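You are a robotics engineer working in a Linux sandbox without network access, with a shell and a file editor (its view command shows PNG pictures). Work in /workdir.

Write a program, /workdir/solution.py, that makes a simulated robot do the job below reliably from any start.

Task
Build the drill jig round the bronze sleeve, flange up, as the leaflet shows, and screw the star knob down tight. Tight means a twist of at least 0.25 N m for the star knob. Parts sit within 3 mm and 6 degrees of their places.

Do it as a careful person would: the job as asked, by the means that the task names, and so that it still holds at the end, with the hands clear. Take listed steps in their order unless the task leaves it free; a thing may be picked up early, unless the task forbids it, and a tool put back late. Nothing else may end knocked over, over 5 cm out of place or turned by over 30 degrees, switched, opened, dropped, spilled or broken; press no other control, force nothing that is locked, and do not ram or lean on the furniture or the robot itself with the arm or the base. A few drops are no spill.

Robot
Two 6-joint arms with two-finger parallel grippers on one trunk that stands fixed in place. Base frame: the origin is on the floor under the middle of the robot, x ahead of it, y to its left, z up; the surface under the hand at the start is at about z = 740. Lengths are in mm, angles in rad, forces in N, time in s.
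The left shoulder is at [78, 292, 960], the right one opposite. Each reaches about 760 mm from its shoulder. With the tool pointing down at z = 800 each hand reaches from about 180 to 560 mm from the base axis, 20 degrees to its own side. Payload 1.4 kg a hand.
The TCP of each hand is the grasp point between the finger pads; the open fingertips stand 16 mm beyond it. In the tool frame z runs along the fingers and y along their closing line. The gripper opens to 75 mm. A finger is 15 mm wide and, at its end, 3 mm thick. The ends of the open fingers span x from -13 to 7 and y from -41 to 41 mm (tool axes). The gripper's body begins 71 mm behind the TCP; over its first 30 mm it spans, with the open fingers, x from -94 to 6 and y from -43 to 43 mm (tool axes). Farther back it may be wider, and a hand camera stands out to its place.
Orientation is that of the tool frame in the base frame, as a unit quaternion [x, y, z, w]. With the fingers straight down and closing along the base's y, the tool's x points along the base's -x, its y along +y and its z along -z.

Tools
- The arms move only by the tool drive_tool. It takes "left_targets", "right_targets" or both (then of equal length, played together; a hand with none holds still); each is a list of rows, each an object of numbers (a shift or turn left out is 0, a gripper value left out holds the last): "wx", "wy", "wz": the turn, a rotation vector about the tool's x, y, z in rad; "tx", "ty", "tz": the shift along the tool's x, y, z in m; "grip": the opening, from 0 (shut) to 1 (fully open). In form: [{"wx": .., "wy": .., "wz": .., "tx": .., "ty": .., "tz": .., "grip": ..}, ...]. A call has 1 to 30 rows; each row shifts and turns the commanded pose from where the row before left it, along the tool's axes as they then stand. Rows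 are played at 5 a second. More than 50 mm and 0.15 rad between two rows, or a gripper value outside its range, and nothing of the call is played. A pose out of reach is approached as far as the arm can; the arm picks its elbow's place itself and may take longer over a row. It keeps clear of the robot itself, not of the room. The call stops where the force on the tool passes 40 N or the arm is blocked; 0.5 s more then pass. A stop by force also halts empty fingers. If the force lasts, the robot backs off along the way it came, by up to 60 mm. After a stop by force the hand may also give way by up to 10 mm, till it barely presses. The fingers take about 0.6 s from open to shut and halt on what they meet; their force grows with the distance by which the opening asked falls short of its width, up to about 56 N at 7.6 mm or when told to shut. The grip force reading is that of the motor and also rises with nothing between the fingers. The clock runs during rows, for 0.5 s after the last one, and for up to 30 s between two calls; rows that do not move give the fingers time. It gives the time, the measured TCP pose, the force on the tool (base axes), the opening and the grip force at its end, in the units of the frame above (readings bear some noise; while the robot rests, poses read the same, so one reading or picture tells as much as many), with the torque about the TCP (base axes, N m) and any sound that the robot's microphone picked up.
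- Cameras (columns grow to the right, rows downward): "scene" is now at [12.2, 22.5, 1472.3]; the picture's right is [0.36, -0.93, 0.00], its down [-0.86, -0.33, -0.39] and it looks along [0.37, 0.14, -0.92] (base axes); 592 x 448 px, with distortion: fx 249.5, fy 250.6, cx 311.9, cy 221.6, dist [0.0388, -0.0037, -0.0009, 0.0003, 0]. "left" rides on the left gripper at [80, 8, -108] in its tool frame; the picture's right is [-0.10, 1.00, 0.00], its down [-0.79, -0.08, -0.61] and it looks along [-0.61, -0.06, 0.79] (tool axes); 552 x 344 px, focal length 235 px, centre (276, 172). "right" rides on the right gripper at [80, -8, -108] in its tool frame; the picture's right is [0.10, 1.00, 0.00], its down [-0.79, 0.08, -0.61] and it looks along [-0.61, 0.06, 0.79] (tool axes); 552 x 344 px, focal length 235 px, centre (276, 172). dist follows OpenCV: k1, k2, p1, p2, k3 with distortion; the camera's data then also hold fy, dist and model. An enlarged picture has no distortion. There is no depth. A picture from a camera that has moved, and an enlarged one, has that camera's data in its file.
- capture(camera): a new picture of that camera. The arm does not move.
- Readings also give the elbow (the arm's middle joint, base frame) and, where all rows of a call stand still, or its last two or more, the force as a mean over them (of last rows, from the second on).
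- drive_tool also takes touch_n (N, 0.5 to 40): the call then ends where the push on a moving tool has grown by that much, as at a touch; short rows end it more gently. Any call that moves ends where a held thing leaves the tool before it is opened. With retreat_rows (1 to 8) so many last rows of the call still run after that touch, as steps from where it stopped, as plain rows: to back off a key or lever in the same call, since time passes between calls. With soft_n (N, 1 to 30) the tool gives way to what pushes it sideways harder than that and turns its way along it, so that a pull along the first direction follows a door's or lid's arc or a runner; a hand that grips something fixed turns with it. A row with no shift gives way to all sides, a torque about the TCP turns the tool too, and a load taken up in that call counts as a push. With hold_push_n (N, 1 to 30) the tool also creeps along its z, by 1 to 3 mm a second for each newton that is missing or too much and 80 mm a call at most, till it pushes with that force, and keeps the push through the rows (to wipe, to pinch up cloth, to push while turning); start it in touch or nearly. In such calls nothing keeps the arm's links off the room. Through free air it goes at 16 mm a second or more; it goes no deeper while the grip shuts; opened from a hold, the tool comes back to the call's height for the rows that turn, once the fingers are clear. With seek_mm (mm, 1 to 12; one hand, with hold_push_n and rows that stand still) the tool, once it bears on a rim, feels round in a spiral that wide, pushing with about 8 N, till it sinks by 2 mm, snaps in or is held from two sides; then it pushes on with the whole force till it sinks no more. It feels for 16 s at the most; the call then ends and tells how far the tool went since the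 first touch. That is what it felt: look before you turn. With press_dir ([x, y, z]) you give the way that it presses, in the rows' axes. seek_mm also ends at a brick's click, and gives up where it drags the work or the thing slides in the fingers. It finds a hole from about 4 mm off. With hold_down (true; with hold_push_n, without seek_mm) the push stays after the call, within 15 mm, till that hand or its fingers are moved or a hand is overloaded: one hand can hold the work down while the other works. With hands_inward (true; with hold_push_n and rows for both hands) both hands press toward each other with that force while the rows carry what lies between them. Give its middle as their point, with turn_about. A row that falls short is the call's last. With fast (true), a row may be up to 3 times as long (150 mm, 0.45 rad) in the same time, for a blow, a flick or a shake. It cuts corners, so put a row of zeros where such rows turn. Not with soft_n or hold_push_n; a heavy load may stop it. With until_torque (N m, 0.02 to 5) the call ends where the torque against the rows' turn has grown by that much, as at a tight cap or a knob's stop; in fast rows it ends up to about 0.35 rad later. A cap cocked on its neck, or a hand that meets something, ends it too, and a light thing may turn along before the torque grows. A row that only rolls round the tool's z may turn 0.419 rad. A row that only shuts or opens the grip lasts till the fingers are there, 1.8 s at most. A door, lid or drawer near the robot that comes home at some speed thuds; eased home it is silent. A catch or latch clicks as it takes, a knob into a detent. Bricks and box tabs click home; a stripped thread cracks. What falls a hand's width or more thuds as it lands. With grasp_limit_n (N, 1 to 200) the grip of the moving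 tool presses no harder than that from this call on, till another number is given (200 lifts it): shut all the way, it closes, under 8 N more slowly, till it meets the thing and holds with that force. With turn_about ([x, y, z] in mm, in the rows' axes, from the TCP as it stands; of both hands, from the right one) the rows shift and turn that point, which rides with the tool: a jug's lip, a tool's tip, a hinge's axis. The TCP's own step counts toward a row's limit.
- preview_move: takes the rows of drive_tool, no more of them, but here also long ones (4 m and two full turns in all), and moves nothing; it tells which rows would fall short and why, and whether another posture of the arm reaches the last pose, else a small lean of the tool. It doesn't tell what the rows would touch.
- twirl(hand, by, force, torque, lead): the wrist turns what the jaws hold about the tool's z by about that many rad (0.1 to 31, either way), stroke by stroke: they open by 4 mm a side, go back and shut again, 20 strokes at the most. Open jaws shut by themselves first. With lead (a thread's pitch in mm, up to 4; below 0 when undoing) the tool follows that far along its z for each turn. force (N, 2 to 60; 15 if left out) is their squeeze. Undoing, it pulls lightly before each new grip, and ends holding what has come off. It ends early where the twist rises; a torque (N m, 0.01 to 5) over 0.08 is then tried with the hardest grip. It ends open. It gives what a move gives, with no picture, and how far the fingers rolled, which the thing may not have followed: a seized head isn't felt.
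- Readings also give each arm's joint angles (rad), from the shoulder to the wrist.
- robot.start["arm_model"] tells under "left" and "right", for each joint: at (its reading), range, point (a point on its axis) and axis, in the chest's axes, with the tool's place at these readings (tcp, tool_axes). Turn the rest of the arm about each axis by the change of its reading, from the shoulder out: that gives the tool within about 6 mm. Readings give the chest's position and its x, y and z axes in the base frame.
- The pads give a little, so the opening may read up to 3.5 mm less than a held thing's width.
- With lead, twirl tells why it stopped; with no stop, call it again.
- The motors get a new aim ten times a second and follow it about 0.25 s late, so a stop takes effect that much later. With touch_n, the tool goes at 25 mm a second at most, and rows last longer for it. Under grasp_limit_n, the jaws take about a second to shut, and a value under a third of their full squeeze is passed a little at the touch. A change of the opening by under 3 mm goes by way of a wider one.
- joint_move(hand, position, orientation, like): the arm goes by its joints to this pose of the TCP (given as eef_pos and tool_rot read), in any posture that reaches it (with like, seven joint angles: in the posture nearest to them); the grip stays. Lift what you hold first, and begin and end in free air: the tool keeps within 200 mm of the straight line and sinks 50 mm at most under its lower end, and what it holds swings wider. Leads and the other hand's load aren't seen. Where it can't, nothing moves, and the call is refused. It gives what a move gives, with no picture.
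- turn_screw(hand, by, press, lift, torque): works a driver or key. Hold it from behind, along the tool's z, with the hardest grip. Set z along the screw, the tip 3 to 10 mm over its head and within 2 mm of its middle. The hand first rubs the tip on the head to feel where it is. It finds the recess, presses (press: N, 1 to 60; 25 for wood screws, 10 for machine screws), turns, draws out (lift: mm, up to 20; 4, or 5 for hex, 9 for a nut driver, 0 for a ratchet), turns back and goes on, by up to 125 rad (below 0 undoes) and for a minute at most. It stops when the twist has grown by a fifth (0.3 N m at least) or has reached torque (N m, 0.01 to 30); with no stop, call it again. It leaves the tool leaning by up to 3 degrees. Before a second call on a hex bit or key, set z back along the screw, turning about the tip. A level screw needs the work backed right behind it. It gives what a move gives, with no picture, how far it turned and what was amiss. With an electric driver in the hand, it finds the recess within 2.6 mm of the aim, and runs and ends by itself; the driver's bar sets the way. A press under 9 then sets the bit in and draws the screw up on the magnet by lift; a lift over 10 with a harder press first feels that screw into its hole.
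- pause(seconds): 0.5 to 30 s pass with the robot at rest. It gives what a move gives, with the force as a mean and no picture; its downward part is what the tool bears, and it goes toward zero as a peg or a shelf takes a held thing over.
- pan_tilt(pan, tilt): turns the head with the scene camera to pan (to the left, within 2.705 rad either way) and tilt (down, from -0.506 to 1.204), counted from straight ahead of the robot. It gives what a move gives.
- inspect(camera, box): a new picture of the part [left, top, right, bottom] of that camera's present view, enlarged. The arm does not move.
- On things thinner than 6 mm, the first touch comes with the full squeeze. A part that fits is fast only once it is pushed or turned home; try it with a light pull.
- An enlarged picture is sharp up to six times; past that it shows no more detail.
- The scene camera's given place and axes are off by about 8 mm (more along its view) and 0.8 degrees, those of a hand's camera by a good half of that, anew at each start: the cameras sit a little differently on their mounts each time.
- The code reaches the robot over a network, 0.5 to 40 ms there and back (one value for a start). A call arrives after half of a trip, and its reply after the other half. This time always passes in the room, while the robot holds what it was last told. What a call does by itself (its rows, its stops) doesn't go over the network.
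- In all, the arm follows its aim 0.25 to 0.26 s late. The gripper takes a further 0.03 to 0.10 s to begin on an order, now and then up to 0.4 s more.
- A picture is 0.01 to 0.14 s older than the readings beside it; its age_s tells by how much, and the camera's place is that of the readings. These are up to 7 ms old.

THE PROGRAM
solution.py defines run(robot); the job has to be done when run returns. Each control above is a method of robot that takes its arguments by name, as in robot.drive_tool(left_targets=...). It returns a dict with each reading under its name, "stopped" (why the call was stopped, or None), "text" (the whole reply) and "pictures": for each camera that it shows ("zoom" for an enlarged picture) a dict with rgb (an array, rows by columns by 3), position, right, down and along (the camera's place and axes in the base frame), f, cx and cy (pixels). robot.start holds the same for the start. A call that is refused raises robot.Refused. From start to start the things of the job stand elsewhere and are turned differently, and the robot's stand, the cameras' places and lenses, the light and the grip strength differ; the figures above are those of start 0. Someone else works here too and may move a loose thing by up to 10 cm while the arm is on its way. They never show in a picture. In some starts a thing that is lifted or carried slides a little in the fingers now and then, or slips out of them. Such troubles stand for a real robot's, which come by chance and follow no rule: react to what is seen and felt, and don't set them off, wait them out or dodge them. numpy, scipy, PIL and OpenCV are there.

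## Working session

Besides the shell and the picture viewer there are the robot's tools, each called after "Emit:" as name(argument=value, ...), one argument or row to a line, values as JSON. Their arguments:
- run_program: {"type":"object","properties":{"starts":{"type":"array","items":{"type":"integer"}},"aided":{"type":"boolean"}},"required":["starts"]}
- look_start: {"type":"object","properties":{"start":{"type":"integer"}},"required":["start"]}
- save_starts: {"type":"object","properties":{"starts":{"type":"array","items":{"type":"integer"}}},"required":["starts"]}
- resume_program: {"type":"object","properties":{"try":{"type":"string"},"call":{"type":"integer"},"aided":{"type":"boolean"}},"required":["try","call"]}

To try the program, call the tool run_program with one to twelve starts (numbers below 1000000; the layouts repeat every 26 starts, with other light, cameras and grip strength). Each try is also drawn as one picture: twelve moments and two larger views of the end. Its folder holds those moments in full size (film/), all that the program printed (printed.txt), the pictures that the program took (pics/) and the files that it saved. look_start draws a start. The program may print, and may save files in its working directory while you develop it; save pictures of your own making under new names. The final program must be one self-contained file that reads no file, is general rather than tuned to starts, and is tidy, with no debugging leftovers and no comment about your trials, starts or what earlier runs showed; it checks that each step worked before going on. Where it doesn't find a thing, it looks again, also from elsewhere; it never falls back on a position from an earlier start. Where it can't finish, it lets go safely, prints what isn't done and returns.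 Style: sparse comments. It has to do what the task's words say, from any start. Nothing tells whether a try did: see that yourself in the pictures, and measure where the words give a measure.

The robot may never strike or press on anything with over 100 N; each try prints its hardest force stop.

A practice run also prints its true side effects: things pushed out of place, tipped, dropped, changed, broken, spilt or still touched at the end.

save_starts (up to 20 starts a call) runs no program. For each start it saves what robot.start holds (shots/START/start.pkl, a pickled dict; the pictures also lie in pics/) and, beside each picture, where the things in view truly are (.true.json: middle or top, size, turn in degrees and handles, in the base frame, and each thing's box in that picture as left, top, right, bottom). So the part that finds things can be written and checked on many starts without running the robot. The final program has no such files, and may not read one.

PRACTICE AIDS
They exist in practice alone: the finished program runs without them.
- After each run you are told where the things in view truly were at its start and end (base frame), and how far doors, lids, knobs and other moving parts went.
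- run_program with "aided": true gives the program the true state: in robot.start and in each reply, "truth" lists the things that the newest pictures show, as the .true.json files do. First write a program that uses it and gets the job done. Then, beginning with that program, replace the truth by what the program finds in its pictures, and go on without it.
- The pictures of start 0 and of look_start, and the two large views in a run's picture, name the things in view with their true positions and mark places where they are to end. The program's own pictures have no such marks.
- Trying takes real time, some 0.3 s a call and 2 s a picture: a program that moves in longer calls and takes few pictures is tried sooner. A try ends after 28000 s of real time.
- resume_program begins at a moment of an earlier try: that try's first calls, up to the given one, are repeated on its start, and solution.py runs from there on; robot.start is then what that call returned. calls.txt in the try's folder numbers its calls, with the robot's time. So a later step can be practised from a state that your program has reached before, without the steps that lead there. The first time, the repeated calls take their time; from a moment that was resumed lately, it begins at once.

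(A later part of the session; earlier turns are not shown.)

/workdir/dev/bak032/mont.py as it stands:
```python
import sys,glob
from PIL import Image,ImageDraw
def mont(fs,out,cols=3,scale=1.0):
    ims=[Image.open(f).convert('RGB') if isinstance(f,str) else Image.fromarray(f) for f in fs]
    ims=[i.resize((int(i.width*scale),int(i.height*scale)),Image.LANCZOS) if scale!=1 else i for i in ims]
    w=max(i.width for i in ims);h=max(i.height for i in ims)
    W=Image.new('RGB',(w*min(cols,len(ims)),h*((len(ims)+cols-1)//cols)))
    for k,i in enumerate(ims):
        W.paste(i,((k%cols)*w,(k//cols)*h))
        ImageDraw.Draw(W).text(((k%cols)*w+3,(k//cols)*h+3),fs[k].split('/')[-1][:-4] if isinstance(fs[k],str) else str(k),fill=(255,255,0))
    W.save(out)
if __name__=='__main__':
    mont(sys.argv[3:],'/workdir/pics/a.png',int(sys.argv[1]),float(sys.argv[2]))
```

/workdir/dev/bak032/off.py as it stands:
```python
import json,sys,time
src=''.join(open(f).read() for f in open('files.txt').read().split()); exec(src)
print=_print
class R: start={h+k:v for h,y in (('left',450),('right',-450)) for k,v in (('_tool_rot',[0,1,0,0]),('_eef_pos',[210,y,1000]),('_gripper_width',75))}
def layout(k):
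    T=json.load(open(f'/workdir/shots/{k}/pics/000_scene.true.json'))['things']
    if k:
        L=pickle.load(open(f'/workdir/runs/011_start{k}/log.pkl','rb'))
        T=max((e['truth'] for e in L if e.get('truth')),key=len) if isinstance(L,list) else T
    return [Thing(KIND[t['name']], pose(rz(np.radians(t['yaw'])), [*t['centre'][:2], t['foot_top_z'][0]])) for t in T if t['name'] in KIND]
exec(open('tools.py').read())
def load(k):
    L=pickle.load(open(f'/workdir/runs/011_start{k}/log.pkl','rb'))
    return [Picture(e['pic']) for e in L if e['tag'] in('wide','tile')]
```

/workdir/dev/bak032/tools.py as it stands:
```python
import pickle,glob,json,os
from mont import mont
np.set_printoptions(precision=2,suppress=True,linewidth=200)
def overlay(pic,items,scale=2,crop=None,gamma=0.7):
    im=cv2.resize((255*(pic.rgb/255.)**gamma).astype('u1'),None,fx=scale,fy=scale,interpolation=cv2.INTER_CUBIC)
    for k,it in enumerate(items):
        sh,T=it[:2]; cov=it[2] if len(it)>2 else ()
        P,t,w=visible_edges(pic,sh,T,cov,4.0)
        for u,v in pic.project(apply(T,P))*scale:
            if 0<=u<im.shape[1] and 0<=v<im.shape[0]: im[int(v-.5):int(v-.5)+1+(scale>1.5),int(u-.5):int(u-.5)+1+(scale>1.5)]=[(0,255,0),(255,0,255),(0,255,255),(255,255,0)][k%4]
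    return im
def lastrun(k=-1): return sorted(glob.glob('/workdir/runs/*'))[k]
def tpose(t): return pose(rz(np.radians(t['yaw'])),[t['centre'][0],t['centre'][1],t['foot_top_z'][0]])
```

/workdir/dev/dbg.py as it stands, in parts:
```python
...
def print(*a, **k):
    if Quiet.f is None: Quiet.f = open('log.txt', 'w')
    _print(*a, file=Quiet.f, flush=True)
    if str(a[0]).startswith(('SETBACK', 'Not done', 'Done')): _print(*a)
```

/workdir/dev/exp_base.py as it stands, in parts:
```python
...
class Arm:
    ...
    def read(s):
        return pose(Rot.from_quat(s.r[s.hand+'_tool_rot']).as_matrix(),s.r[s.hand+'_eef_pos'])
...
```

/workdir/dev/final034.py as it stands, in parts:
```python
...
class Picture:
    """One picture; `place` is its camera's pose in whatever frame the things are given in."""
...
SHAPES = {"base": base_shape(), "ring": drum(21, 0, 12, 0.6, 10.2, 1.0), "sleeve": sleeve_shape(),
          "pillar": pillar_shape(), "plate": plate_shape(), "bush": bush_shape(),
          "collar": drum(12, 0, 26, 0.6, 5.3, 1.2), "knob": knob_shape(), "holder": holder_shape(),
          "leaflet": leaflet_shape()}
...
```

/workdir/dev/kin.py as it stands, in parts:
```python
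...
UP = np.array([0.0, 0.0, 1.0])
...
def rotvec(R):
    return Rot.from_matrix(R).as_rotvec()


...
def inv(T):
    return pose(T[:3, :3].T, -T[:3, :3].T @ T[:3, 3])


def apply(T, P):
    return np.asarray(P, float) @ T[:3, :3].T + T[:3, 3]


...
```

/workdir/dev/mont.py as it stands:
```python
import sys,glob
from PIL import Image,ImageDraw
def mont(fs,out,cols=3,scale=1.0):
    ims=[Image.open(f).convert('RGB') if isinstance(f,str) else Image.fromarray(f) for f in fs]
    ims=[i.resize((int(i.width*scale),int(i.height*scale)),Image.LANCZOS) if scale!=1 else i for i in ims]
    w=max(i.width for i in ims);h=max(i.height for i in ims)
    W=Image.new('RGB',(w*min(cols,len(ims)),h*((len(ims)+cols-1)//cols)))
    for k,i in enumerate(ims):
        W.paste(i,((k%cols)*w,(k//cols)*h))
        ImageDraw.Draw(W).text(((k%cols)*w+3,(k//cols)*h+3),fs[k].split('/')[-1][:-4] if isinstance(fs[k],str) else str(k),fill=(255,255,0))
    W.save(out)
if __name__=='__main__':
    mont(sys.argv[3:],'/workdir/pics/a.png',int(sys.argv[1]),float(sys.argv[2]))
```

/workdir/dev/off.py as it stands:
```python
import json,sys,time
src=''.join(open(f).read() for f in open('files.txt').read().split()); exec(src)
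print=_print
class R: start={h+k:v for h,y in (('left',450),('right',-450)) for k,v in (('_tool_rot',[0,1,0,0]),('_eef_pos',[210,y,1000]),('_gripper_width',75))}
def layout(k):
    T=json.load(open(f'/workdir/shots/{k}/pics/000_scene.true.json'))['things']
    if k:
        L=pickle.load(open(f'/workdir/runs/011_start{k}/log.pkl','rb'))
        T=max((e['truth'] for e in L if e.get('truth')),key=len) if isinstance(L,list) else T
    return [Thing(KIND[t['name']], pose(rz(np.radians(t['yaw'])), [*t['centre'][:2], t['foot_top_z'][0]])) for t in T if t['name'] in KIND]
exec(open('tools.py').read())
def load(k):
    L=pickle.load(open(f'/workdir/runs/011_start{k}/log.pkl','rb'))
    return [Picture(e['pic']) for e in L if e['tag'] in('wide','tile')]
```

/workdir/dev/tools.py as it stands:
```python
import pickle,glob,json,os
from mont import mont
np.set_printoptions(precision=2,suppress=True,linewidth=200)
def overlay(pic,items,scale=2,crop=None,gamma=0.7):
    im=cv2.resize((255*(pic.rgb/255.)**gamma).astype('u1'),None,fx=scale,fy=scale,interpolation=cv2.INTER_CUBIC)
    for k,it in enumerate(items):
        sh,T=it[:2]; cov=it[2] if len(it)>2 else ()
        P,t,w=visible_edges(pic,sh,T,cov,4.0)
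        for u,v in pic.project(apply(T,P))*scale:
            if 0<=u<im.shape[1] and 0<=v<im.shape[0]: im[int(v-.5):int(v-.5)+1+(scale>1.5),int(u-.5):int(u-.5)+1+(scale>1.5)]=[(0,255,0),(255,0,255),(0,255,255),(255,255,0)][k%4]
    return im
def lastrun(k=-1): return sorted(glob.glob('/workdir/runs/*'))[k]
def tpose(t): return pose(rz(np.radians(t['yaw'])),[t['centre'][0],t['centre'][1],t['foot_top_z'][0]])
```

```bash
cd /workdir/runs && n=$(grep -n "^pillar" 037_start278/log.txt | head -1 | cut -d: -f1); sed -n "$n,\$p" 037_start278/log.txt | cut -c1-250 | head -170
```

```text
pillar left cost 2.5 [36. 90.] False t 306.0
  locate pillar 0.70 229 [484.34 -92.74 747.19] [0.97 0.95 1.06] 
  locate pillar 0.69 236 [482.93 -91.75 746.64] [-1.41  0.99 -0.55] 
  at grasp [ 1.3  -0.72  1.65]
  locate pillar 0.69 235 [482.73 -93.14 747.23] [-0.2  -1.39  0.59] 
  at grasp [ 0.38  0.63 -0.81]
  width 20.3 51.2
  load 0.67 233 [ 1.03  0.2  -0.11] [ 0.19  2.2  -0.05] 20.3
  load 0.71 235 [ 0.07  0.07 -0.06] [ 0.02  0.05 -0.01] 20.3
  jig 0.78 416 [ 3.48 -1.52 -1.1 ] [-0.24  0.44]
  part at [ -0.61  -1.72 104.53] [ 0.14  0.27 -0.57]
  load 0.72 235 [-0.38 -0.02  0.01] [ 0.04  0.2  -0.01] 20.3
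  jig 0.74 709 [-2.22  1.51  1.3 ] [-0.21  0.43]
  part at [ 0.92  2.02 22.82] [-0.04  0.2  -0.04]
  jig 0.74 717 [-0.15 -0.01 -0.34] [-0.17  0.36]
  part at [ 0.36  0.15 25.72] [ 0.15 -0.16 -0.09]
  pushed [-0.42 -1.66 -8.48] [3.0, -2.1, -1.8] [-0.81  0.  ]
  seat push 2 [ 0.07 -2.03 -0.56]
  jig 0.72 603 [-0.92  1.01  0.23] [-0.19  0.46]
  seen 0.73 150 [ 0.44 -0.28  0.09] 2
fingers right 0.96 [ 1.11 -6.82  2.31]
cal right 0.81 worst 0.1 [ 0.11  0.63  0.5   0.07 -1.06  0.12] [314.24 110.13 740.02] [-0.01  0.01]
cal right 0.80 worst 0.8 [ 0.08 -0.25  1.51 -0.01 -1.42 -0.2 ] [310.35 107.58 739.63] [ 0.15 -0.32]
cal right 0.78 worst 1.5 [ 0.01  0.43  0.46  0.81 -1.4  -0.79] [309.34 106.96 740.22] [-0.07 -0.16]
cal right 0.77 worst 1.7 [-0.01  0.75  0.    1.04 -1.36 -0.79] [310.84 108.72 740.46] [ 0.21 -0.25]
cal right 0.80 worst 2.3 [ 0.    0.73  0.2   0.81 -1.25 -0.74] [309.27 108.67 741.81] [0.47 0.11]
cal right 0.79 worst 2.2 [ 0.05  0.65  0.3   0.76 -1.13 -0.49] [312.8  106.72 740.23] [ 0.15 -0.37]
calibrated [ 0.41  0.63  0.32  0.76 -1.13 -0.46]
  locate pillar 0.74 229 [ 470.56 -146.8   742.67] [-4.69  1.02 -1.9 ] 
pillar right cost 1.3 [-13. 135.] False t 478.4
  locate pillar 0.64 428 [ 470.59 -144.93  743.46] [0.02 1.87 0.8 ] 
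  locate pillar 0.64 396 [ 471.11 -144.77  743.27] [ 0.52  0.16 -0.19] 
  at grasp [-0.88 -0.03  0.64]
  width 19.7 51.4
  load 0.81 326 [0.4  0.34 0.01] [0.21 0.22 0.03] 19.7
  load 0.74 324 [-0.07 -0.03  0.21] [-0.03 -0.02 -0.01] 19.7
  jig 0.77 767 [5.15 0.08 1.93] [ 0.71 -0.11]
  part at [-4.63 -5.74 98.46] [ 0.51 -0.44 -0.25]
  load 0.66 439 [27.56 -0.2  12.34] [ -0.22 -19.32  -0.07] 19.7
  jig 0.70 745 [-0.22  0.33  0.05] [ 0.67 -0.24]
  part at [28.36 -0.89 37.11] [ -0.14 -19.18  -0.39]
  replanned inf [19.08  0.  ]
Setback: the pillar has turned in the fingers
SETBACK the pillar has turned in the fingers 531.5 
  load 0.66 606 [ 0.65 -0.93  2.  ] [-0.62 -0.46 -0.73] 19.7
  jig 0.85 169 [-3.78 -0.82  0.58] [ 0.02 -0.08]
  part at [ 0.05 -0.97 99.79] [-1.14 -0.31 -2.27]
  load 0.68 601 [ 0.7  -1.01  1.93] [-0.74 -0.51 -0.89] 19.7
  jig 0.88 180 [ 0.23  0.02 -0.78] [0.01 0.2 ]
  part at [ 0.4  -1.38 25.94] [-0.54 -0.33 -0.99]
  jig 0.88 192 [ 0.28 -0.02 -0.11] [-0.01  0.15]
  part at [-0.19  0.31 25.42] [-0.01  0.1   0.06]
  pushed [-1.67  1.33  1.13] [-0.6, -1.1, 9.4] [0.36 0.  ]
  load 0.67 593 [0.   0.17 0.22] [0.09 0.02 0.11] 19.7
  jig 0.84 197 [ 0.38 -1.54 -3.84] [0.06 0.27]
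  part at [-3.45  1.25 25.01] [ 0.39  0.84 -0.57]
  load 0.64 541 [-1.36 -0.9  -9.  ] [-0.51  0.3  -0.57] 19.7
  jig 0.86 202 [ 0.58 -0.25  0.13] [0.03 0.37]
  part at [-3.16 -0.09 16.65] [-0.2   0.85 -0.6 ]
  jig 0.89 188 [-1.06  1.76  3.51] [-0.    0.17]
  part at [ 4.9   0.12 17.16] [-0.21 -0.84  0.15]
  jig 0.87 204 [0.19 0.07 0.7 ] [-0.04  0.09]
  part at [ 0.05  0.79 24.49] [ 0.22 -0.08 -0.14]
  pushed [-2.27  1.13 -4.48] [3.8, -0.4, 1.6] [-1.14  0.  ]
  load 0.66 604 [1.46 0.96 4.28] [ 0.56 -0.33  0.63] 19.7
  jig 0.88 198 [-0.09  0.08 -0.98] [0.  0.2]
  part at [-0.77  1.9  20.6 ] [0.39 0.11 0.22]
  load 0.68 612 [-0.01  0.    4.07] [-0.02  0.   -0.03] 19.7
  jig 0.87 190 [ 0.21 -0.5   0.87] [-0.02  0.15]
  part at [-0.89  0.41 26.39] [-0.14  0.07  0.38]
  pushed [-0.31  2.96  0.66] [-1.2, -0.2, 10.0] [1.06 1.3 ]
  load 0.67 595 [0.03 0.05 0.71] [ 0.03 -0.01  0.04] 19.7
  jig 0.83 195 [ 0.3  -0.74 -3.69] [0.03 0.13]
  part at [-1.39  2.44 25.08] [ 0.26  0.2  -0.46]
  load 0.66 549 [-1.02 -1.3  -7.3 ] [-0.76  0.08 -0.87] 19.7
  jig 0.84 206 [-0.94  0.33 -0.48] [0.01 0.27]
  part at [-1.78  0.42 18.8 ] [-0.51  0.52 -0.53]
  jig 0.88 199 [ 0.5  -0.31  3.  ] [-0.02  0.17]
  part at [ 3.71 -1.91 19.12] [-0.24 -1.09  0.63]
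  jig 0.88 200 [-0.04  1.19  1.43] [-0.03  0.11]
  part at [ 0.63 -0.48 22.07] [-0.11 -0.01 -0.21]
  pushed [ 2.5   0.9  -3.26] [-0.1, 0.9, 2.0] [ 1.06 -1.3 ]
  load 0.68 561 [ 1.08 -1.16 -3.42] [-0.67 -0.65 -0.83] 19.7
  jig 0.88 194 [-0.32  1.42 -1.7 ] [0.01 0.14]
  part at [ 5.04 -0.51 14.97] [-0.19 -0.98 -1.03]
  seat push 2 [-1.23  0.81  7.41]
  load 0.54 437 [ 1.85  0.18 -1.13] [-0.49 -0.93 -0.66] 19.7
  jig 0.88 216 [-0.21 -0.15 -1.1 ] [0.07 0.38]
  part at [ 0.53  1.09 13.  ] [ 0.1   0.09 -1.34]
  seat push 7 [2.06 2.36 5.19]
  load 0.55 590 [-2.28  1.75 -0.26] [1.13 1.23 1.41] 19.7
  jig 0.87 218 [ 1.06 -1.34 -1.92] [0.09 0.51]
  part at [-2.01  3.35 12.7 ] [1.58 1.49 0.85]
  seat push 14 [24.78  4.76 -7.89]
  jig 0.76 190 [-1.15  2.31  3.07] [-0.04  0.18]
  seen 0.11 133 [-0.05  0.07  2.14] 2
  seen 0.11 133 [-0.05  0.07  2.14] 6
Setback: the pillar is not seen in its place
SETBACK the pillar is not seen in its place 775.2 
STOCK [('leaflet', 668, 140), ('base', 308, 111), ('holder', 465, -167), ('plate', 519, 341), ('knob', 275, -113), ('pillar', 498, -287, 'LYING'), ('collar', 326, -19), ('bush', 438, 89), ('bush', 612, -12)] missing []
  other state 0.48 / 0.57 71 [ 0.23  0.97 -0.04]
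  locate pillar 0.57 11 [ 456.32 -277.67  751.84] [-42.18   9.29   0.07] [-0.04  1.   -0.02]
Setback: the pillar is not where it was
SETBACK the pillar is not where it was 813.2 
STOCK [('leaflet', 668, 140), ('base', 308, 111), ('holder', 465, -167), ('plate', 519, 341), ('knob', 275, -113), ('pillar', 498, -287, 'LYING'), ('collar', 326, -19), ('bush', 438, 89), ('bush', 612, -12)] missing []
  other state 0.45 / 0.61 77 [-0.51  0.86 -0.02]
  locate pillar 0.61 73 [ 490.37 -277.89  743.23] [-7.62  8.78 -9.45] [-0.39  0.92  0.  ]
pillar right cost 9.4 [ 102. -180.] (array([ 301.27, -225.25]), array([0.87, 0.5 , 0.  ])) t 866.4
  locate pillar 0.22 13 [ 487.38 -279.13  742.8 ] [-2.98 -1.24 -0.43] [-0.43  0.9   0.01]
  locate pillar 0.33 26 [ 490.78 -277.82  743.04] [ 0.42  0.07 -0.19] [-0.43  0.9   0.01]
  other state 0.45 / 0.46 44 [ 0.31 -0.93  0.19]
  locate pillar 0.46 44 [ 486.8  -315.31  751.83] [ -3.57 -37.42   8.6 ] [-0.41  0.91 -0.01]
Setback: the pillar is not where it was
SETBACK the pillar is not where it was 918.9 
STOCK [('leaflet', 668, 140), ('base', 308, 111), ('holder', 457, -168), ('plate', 519, 341), ('knob', 275, -113), ('pillar', 485, -289, 'LYING'), ('collar', 326, -19), ('bush', 438, 89), ('bush', 612, -12)] missing []
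  other state 0.27 / 0.62 97 [0. 0. 1.]
  locate pillar 0.62 71 [ 476.07 -273.81  744.45] [-8.83 14.9  -8.53] [-0.33  0.95 -0.01]
pillar right cost 10.0 [  86. -180.] (array([ 301.27, -225.25]), array([0.87, 0.5 , 0.  ])) t 972.7
ORDER [ 27.69  -8.77 -36.94] 0.12343246812070256
  locate pillar 0.29 29 [ 482.6  -278.42  744.46] [ 6.54 -4.61  0.01] [-0.33  0.95 -0.01]
ORDER [-21.61   5.17  37.01] 0.12217108726858039
  other state 0.33 / 0.27 58 [-0.3   0.93  0.2 ]
  locate pillar 0.27 78 [ 484.28 -249.76  744.68] [ 8.21 24.05  0.23] [-0.02  1.    0.01]
Setback: the pillar is not where it was
SETBACK the pillar is not where it was 1025.0 
STOCK [('leaflet', 668, 140), ('base', 308, 111), ('holder', 531, -170), ('plate', 519, 341), ('knob', 275, -113), ('pillar', 559, -309, 'LYING'), ('collar', 326, -19), ('bush', 438, 89), ('bush', 612, -12)] missing []
  other state 0.62 / 0.60 141 [ 0.7  -0.7   0.12]
  locate pillar 0.60 217 [ 552.72 -309.46  764.93] [-6.44 -0.27 14.56] [-0.7   0.71 -0.01]
pillar right cost 6.7 [-48. 135.] False t 1075.1
  locate pillar 0.78 384 [ 550.29 -308.42  766.11] [-2.43  1.03  1.18] [-0.7   0.71  0.01]
  locate pillar 0.81 469 [ 550.21 -307.53  766.19] [-0.08  0.9   0.07] [-0.7   0.71  0.  ]
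  locate pillar 0.87 502 [ 550.17 -307.33  766.59] [-0.04  0.19  0.4 ] [-0.7   0.71  0.  ]
  at grasp [ 0.45 -0.79  0.65]
  width 19.8 51.3
  load 0.81 405 [ 0.6   0.23 -0.16] [0.11 0.05 0.08] 19.8
  load 0.79 407 [ 0.08 -0.1  -0.37] [-0.07 -0.12 -0.05] 19.8
  jig 0.76 538 [-1.67 -0.87  1.55] [ 0.58 -0.36]
  part at [ 0.07  1.71 98.82] [-0.09 -0.28 -1.21]
  load 0.78 406 [-0.04 -0.05  0.08] [-0.06  0.03 -0.04] 19.8
  jig 0.77 669 [-1.02 -0.58 -0.02] [ 0.66 -0.18]
  part at [ 0.08  0.67 22.98] [-0.02  0.09  0.01]
  pushed [  2.02  -0.92 -13.49] [-3.4, -2.0, -0.9] [0.36 0.  ]
  seat push 2 [ 1.13  0.25 -1.76]
  jig 0.78 670 [ 0.79 -0.54 -0.57] [ 0.56 -0.21]
  seen 0.77 174 [-0.44  0.05 -1.75] 2
  locate plate 0.83 382 [516.97 341.95 739.05] [-1.63  1.25 -1.3 ] 
plate left cost 0.1 [ 10. 180.] False t 1189.3
  locate plate 0.81 467 [516.04 342.62 740.19] [-0.94  0.68  1.14] 
  locate plate 0.80 468 [515.93 341.54 739.79] [-0.11 -1.08 -0.4 ] 
  at grasp [0.89 1.28 0.51]
  width 49.7 51.1
  load 0.76 442 [ 0.15  0.12 -0.23] [ 0.35 -0.35  0.08] 49.7
  load 0.71 441 [-0.02  0.14  0.13] [ 0.33 -0.09 -0.04] 49.7
  jig 0.68 577 [ 3.71 -4.63 -0.66] [-0.17  0.37]
  part at [ -3.13 -67.64 171.5 ] [0.52 0.54 0.12]
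  jig 0.79 200 [-0.4   1.16  0.04] [-0.14  0.27]
  part at [ -0.51 -31.09 157.91] [ 0.04 -0.23 -0.35]
  part at [ -0.04   0.21 152.86] [ 0.   -0.06  0.14]
  pushed [ -1.73   1.19 -11.2 ] [0.7, -0.6, -1.8] [-0.2  0. ]
  load 0.80 386 [-0.14 -0.16 -0.08] [-0.21  0.19 -0.  ] 49.7
  jig 0.70 100 [-0.9   1.22  0.16] [-0.01  0.07]
  part at [  0.07  -0.41 110.53] [-0.41  0.22 -0.03]
  pushed [-1.17  0.79 -6.28] [-1.0, 1.0, -1.1] [-0.2  0. ]
  seat push 2 [-0.85  1.11 -0.81]
  jig 0.75 89 [-0.44  0.54 -0.33] [-0.1   0.14]
  seen 0.81 362 [ 0.16  0.59 -0.34] 2
  locate bush 0.77 171 [440.83  85.78 737.76] [ 3.96 -4.27 -2.07] 
bush left cost 1.8 [-13.  15.] False t 1300.2
  locate bush 0.80 396 [437.89  85.81 740.59] [-2.94  0.03  2.83] 
  locate bush 0.82 398 [437.64  85.48 740.89] [-0.25 -0.34  0.3 ] 
```

```bash
cd /workdir/runs/037_start278 && python3 - <<'EOF'
import cv2,numpy as np,pickle
ims=[cv2.imread(f'stock{k}.jpg') for k in range(1,6)]
print(ims[0].shape)
# crop x 380..700, y -420..0
def crop(im):
    r0,r1=int((900-700)/.8),int((900-360)/.8); c0,c1=int((780-0)/.8),int((780+420)/.8)
    return im[r0:r1,c0:c1]
cs=[crop(i) for i in ims]; cs.append(0*cs[0])
cv2.imwrite('/workdir/pics/a.png',np.vstack([np.hstack(cs[:3]),np.hstack(cs[3:])]))
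K=pickle.load(open('kept.pkl','rb')); print([(i,k['tag']) for i,k in enumerate(K)][40:130])
EOF
cat /workdir/dev/kv.py
```

```text
(962, 1850, 3)
[(40, 'jig'), (41, 'seat'), (42, 'cal'), (43, 'cal'), (44, 'cal'), (45, 'cal'), (46, 'cal'), (47, 'cal'), (48, 'locate pillar'), (49, 'locate pillar'), (50, 'locate pillar'), (51, 'load pillar'), (52, 'load pillar'), (53, 'jig'), (54, 'load pillar'), (55, 'jig'), (56, 'load pillar'), (57, 'jig'), (58, 'load pillar'), (59, 'jig'), (60, 'jig'), (61, 'load pillar'), (62, 'jig'), (63, 'load pillar'), (64, 'jig'), (65, 'jig'), (66, 'jig'), (67, 'load pillar'), (68, 'jig'), (69, 'load pillar'), (70, 'jig'), (71, 'load pillar'), (72, 'jig'), (73, 'load pillar'), (74, 'jig'), (75, 'jig'), (76, 'jig'), (77, 'load pillar'), (78, 'jig'), (79, 'load pillar'), (80, 'jig'), (81, 'load pillar'), (82, 'jig'), (83, 'jig'), (84, 'seat'), (85, 'seat'), (86, 'locate pillar'), (87, 'locate pillar'), (88, 'locate pillar'), (89, 'locate pillar'), (90, 'locate pillar'), (91, 'locate pillar'), (92, 'locate pillar'), (93, 'locate pillar'), (94, 'locate pillar'), (95, 'locate pillar'), (96, 'locate pillar'), (97, 'locate pillar'), (98, 'load pillar'), (99, 'load pillar'), (100, 'jig'), (101, 'load pillar'), (102, 'jig'), (103, 'jig'), (104, 'seat'), (105, 'locate plate'), (106, 'locate plate'), (107, 'locate plate'), (108, 'load plate'), (109, 'load plate'), (110, 'jig'), (111, 'jig'), (112, 'load plate'), (113, 'jig'), (114, 'jig'), (115, 'seat'), (116, 'locate bush'), (117, 'locate bush'), (118, 'locate bush'), (119, 'load bush'), (120, 'load bush'), (121, 'jig'), (122, 'load bush'), (123, 'jig'), (124, 'jig'), (125, 'load bush'), (126, 'jig'), (127, 'load bush'), (128, 'jig'), (129, 'jig')]
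"""kv.py RUN pattern|indices... : montage of kept pictures with fitted edges"""
import sys,pickle,glob,cv2,numpy as np,re
from mont import mont
from PIL import Image,ImageDraw
run=sorted(glob.glob('/workdir/runs/'+sys.argv[1]+'*'))[-1] if not sys.argv[1].endswith('$') else '/workdir/runs/'+sys.argv[1][:-1]
K=pickle.load(open(run+'/kept.pkl','rb'))
if len(sys.argv)==2: print(' '.join('%d:%s'%(i,k['tag'].replace(' ','_')) for i,k in enumerate(K))); sys.exit()
cols,scale=int(sys.argv[2]),float(sys.argv[3]); ims=[]
for a in sys.argv[4:]:
    raw=a.endswith('r'); a=a.rstrip('r'); k=K[int(a)]; im=cv2.imdecode(k['jpg'],1)
    im=(255*np.clip(im/max(np.percentile(im,99),1),0,1)**.7).astype('u1'); im=cv2.resize(im,None,fx=scale,fy=scale,interpolation=cv2.INTER_AREA if scale<1 else cv2.INTER_CUBIC)
    if k['uv'] is not None and not raw:
        for u,v in k['uv']*scale:
            if 0<=u<im.shape[1] and 0<=v<im.shape[0]: im[int(v),int(u)]=(0,255,0)
    cv2.putText(im,a+' '+k['tag'],(16,14),0,.45,(255,255,0),1); ims.append(im)
mont(ims,'/workdir/pics/a.png',cols)
```

View /workdir/pics/a.png

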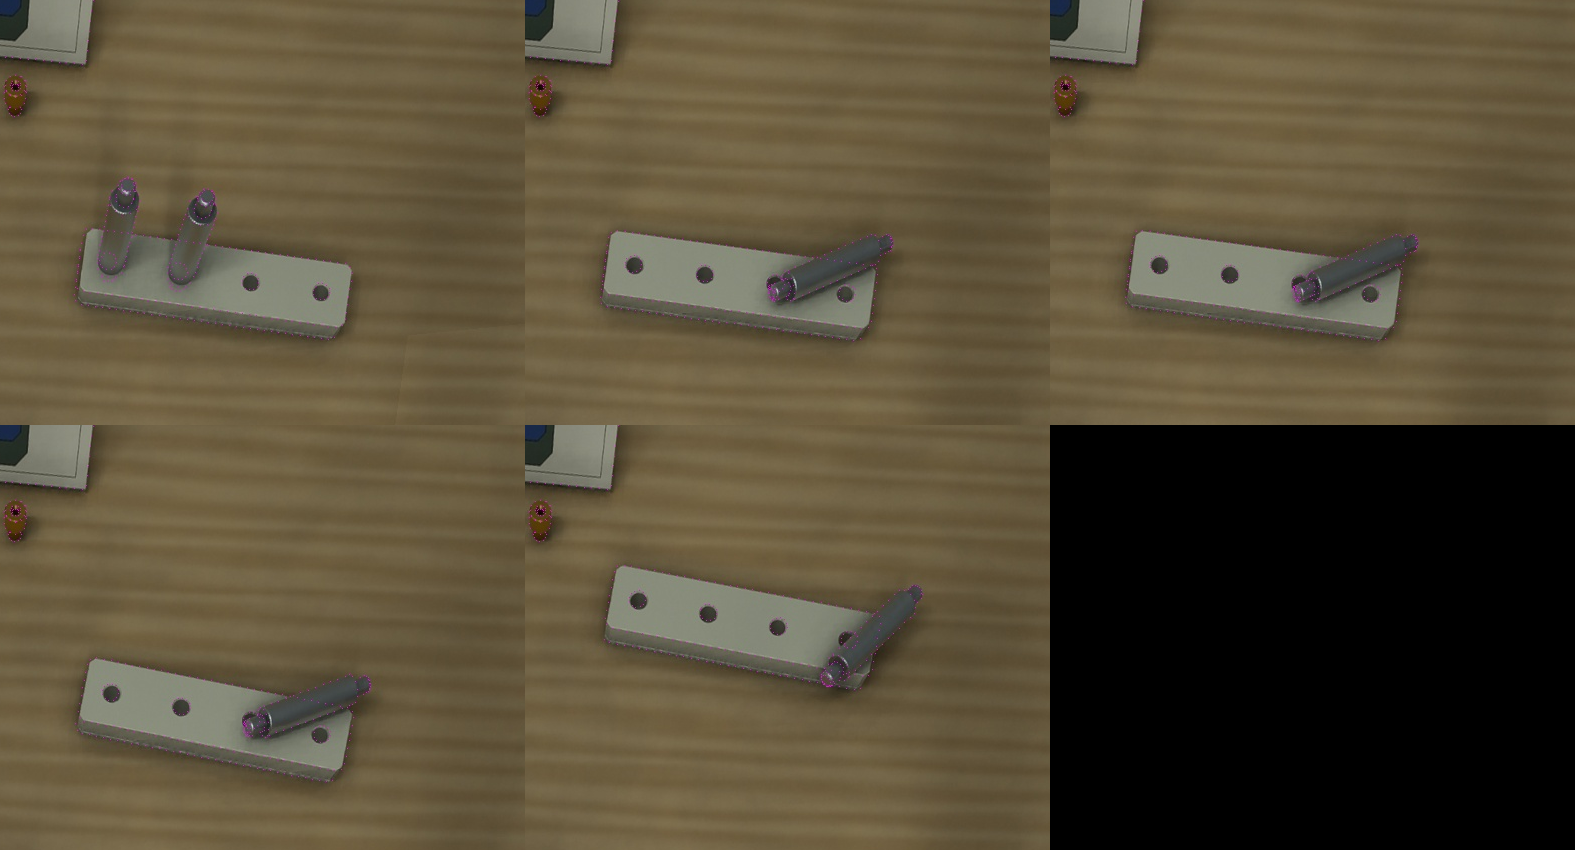

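```bash
cd /workdir/dev && python3 kv.py '037_start278$' 4 0.8 52 54 56 57 58 59 61 62 63 64 67 69 73 77 79 81 83 84 86 88
```

```text
(no output)
```

View /workdir/pics/a.png

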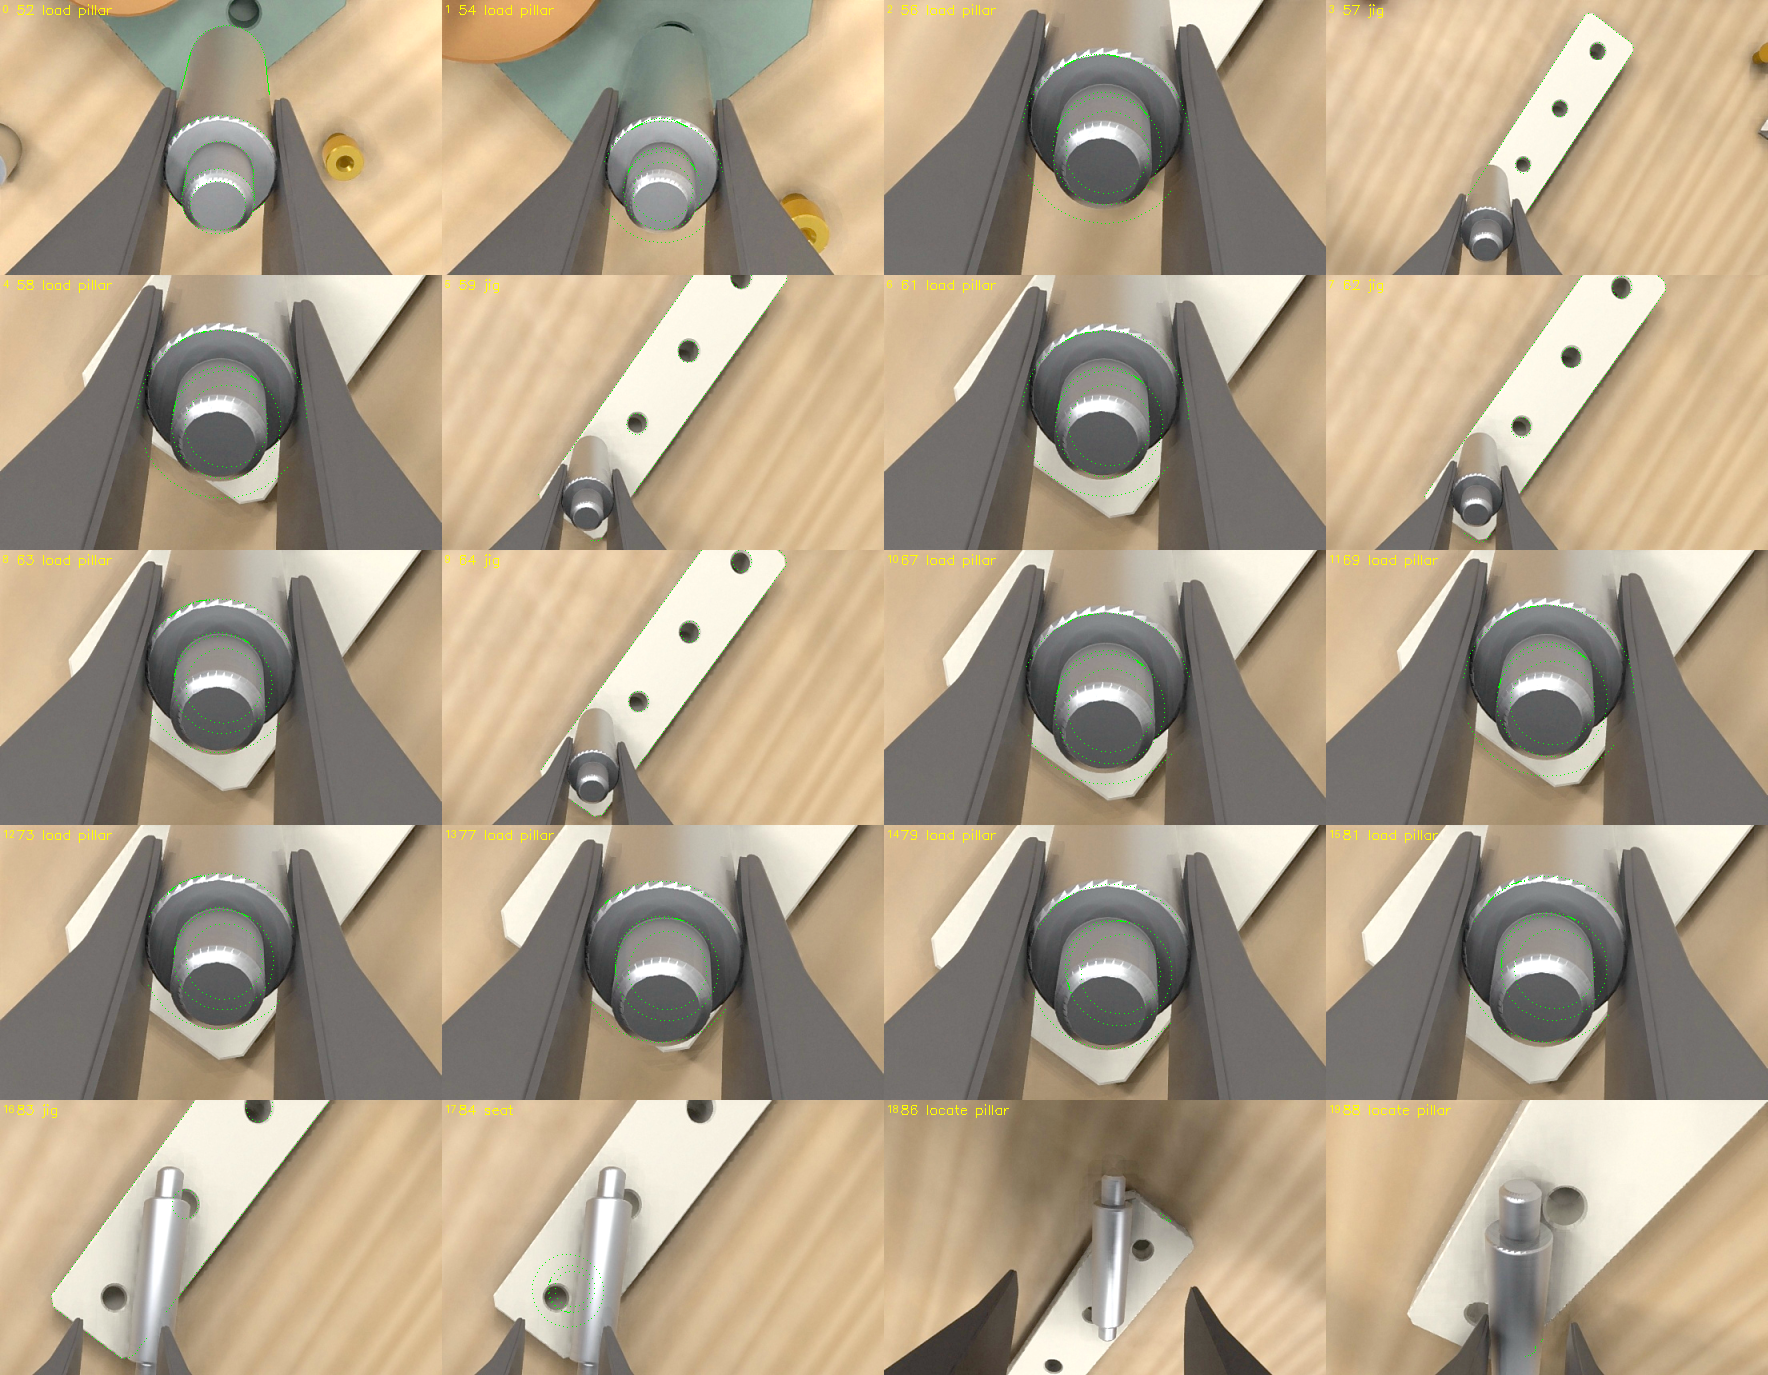

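```bash
cd /workdir/dev && ls -d ../runs/*/kept.pkl | wc -l && cat > ld1.py <<'EOF'
exec(open('off.py').read())
import glob
def mk(k):
    p=Picture({'rgb':cv2.imdecode(k['jpg'],1),'f':k['f'],'cx':k['centre'][0],'cy':k['centre'][1],'right':k['place'][:3,0],'down':k['place'][:3,1],'along':k['place'][:3,2],'position':k['place'][:3,3]}); p.tool=k['tool']; return p
out=[]
for f in sorted(glob.glob('../runs/*/kept.pkl')):
    run=f.split('/')[2]
    if run[:3]<'024': continue
    try: K=pickle.load(open(f,'rb'))
    except Exception as e: continue
    prev=None
    for i,k in enumerate(K):
        if k['tag'].startswith('locate'): prev=None
        if not k['tag'].startswith('load') or k.get('tool') is None: continue
        if prev is not None and prev['tag']==k['tag']:
            out.append((run,i,prev,k))
        prev=k
print(len(out)); pickle.dump(out,open('/tmp/loads.pkl','wb'))
from collections import Counter
print(Counter(o[3]['tag'] for o in out))
for run,i,a,b in out:
    D=inv(inv(a['tool'])@a['T'])@inv(b['tool'])@b['T']; h=SHAPES[b['tag'][5:]].height
    m=apply(D,UP*h/2)-UP*h/2; ang=np.degrees(np.linalg.norm(rotvec(D[:3,:3])))
    if ang>3 or np.linalg.norm(m)>3.5: print(run,i,b['tag'],m,round(ang,1))
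EOF
python3 ld1.py
```

```text
66
1190
Counter({'load pillar': 405, 'load bush': 265, 'load sleeve': 133, 'load plate': 127, 'load ring': 119, 'load knob': 86, 'load collar': 55})
025_start3 48 load pillar [ 1.69 -0.09 -2.28] 5.7
026_start11 29 load sleeve [ 0.13 -0.31 -3.79] 0.6
026_start11 75 load plate [ 0.03 -0.08 -5.08] 0.5
027_start28 35 load sleeve [  1.77  -0.24 -10.9 ] 0.5
027_start29 57 load pillar [12.54 -1.12  4.25] 19.2
027_start29 59 load pillar [-0.43  0.46  6.73] 0.7
027_start34 53 load pillar [-1.68  0.2   0.07] 4.2
027_start34 105 load bush [-0.76 -0.1  -0.14] 3.8
027_start35 28 load sleeve [-2.67 -0.25 -0.98] 4.6
027_start35 35 load sleeve [ -0.04   0.06 -10.53] 0.1
027_start35 122 load plate [ 0.02  0.   -3.86] 0.7
027_start36 31 load sleeve [ 1.8  -0.04 -0.48] 3.9
027_start36 41 load sleeve [-0.11  0.   -4.01] 0.1
027_start36 139 load knob [ 2.21 -1.09 -1.67] 4.0
031_start13 49 load pillar [-2.19  0.07  1.23] 3.1
031_start15 24 load sleeve [ 0.21  0.04 -4.39] 0.3
032_start17 101 load collar [-0.81 -0.33  0.11] 4.6
032_start21 13 load ring [-0.36 -0.06 -3.88] 0.5
033_start48 33 load sleeve [-3.31 -0.14 -1.69] 5.3
033_start48 40 load sleeve [ 0.12 -0.19 -6.54] 0.5
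035_start25 78 load pillar [-2.41 -0.24  0.92] 3.3
035_start267 72 load plate [-0.69  0.23 -5.2 ] 0.8
037_start270 63 load plate [ 0.    0.   -3.61] 0.4
037_start271 37 load pillar [-2.7   0.17 -0.71] 5.2
037_start271 39 load pillar [ 2.24 -0.05  0.94] 5.2
037_start271 43 load pillar [-1.9   0.1   0.54] 6.7
037_start271 45 load pillar [-0.11 -0.08 -0.25] 8.2
037_start275 51 load pillar [-2.66 -0.14 -3.77] 6.8
037_start275 53 load pillar [ 0.49 -0.04  2.12] 7.4
037_start277 21 load sleeve [ 0.31  0.45 -4.06] 1.3
037_start277 32 load pillar [ 0.31 -0.19 -3.5 ] 0.3
037_start278 54 load pillar [10.85 -0.    9.5 ] 19.3
037_start278 63 load pillar [-1.09 -0.45 -9.  ] 0.8
037_start278 67 load pillar [1.18 0.46 4.28] 0.9
037_start278 69 load pillar [-0.01  0.02  4.07] 0.0
037_start278 73 load pillar [-0.94 -0.63 -7.31] 1.2
037_start278 77 load pillar [ 0.51 -0.57 -3.42] 1.2
037_start279 68 load plate [-0.08 -0.04 -3.89] 0.6
```

```bash
cd /workdir/dev && cat > ld2.py <<'EOF'
import pickle,sys,cv2,numpy as np
L=pickle.load(open('/tmp/loads.pkl','rb'))
want=[tuple(a.split(':')) for a in sys.argv[1:]]
def dr(k,tag):
    im=cv2.imdecode(k['jpg'],1)[...,::-1]; im=(255*np.clip(im/max(np.percentile(im,99),1),0,1)**.7).astype('u1').copy()
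    for u,v in k['uv']:
        if 0<=u<im.shape[1]-1 and 0<=v<im.shape[0]-1: im[int(v):int(v)+2,int(u):int(u)+2]=(0,255,0)
    im=im[:,76:476].copy(); cv2.putText(im,tag,(4,14),0,.45,(0,0,255),1); return im
ims=[]
for r,i in want:
    for run,j,a,b in L:
        if run==r and j==int(i): ims+=[dr(a,r+' before'),dr(b,r+' '+i)]
ims+=[0*ims[0]]*(-len(ims)%4)
cv2.imwrite('/workdir/pics/a.png',np.vstack([np.hstack(ims[i:i+4]) for i in range(0,len(ims),4)]))
EOF
python3 ld2.py 027_start29:57 037_start278:54 037_start271:37 037_start271:39 037_start271:43 037_start271:45 037_start275:51 025_start3:48; grep -n "load" ../runs/037_start271/log.txt | sed -n 8,24p
```

```text
61:  load 0.65 235 [ 0.73 -0.01 -0.7 ] [ 0.13  1.4  -0.03] 20.1
62:  load 0.70 235 [-0.36 -0.28 -0.03] [-0.14  0.36  0.04] 20.1
65:  load 0.59 244 [-7.23  0.81 -0.51] [ 0.71  5.14 -0.24] 20.1
69:  load 0.64 224 [ 6.82 -0.44  1.15] [-0.45 -5.2   0.15] 20.1
73:  load 0.69 233 [ 0.12 -0.17  0.03] [-0.15 -0.    0.04] 20.1
76:  load 0.59 234 [-7.73  0.73  0.88] [ 0.7   6.64 -0.25] 20.1
80:  load 0.66 221 [ 7.11 -0.37  0.27] [-0.35 -8.22  0.17] 20.1
84:  load 0.66 234 [ 0.36 -0.13 -0.33] [-0.14  1.5   0.03] 20.1
87:  load 0.55 237 [-0.17  0.09  0.15] [ 0.02 -0.45 -0.01] 20.1
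102:  load 0.61 234 [ 1.9  -0.1  -1.19] [-0.03  1.39 -0.  ] 19.7
103:  load 0.77 236 [ 0.3  -0.1  -0.23] [-0.01  0.44 -0.  ] 19.7
106:  load 0.74 239 [-0.22 -0.08  0.  ] [-0.05  0.03  0.01] 19.7
121:  load 0.69 690 [ 0.4  -0.07 -2.45] [ 0.16 -0.89  0.21] 49.5
122:  load 0.73 651 [-0.09 -0.03  0.03] [ 0.19  0.05 -0.06] 49.5
133:  load 0.68 433 [ 0.21  0.11 -0.26] [ 0.85 -0.43  0.07] 49.9
134:  load 0.70 434 [-0.13  0.1   0.33] [-0.02  0.2  -0.17] 49.9
142:  load 0.78 378 [ 0.    0.03 -0.13] [ 0.22 -0.07  0.07] 49.9
```

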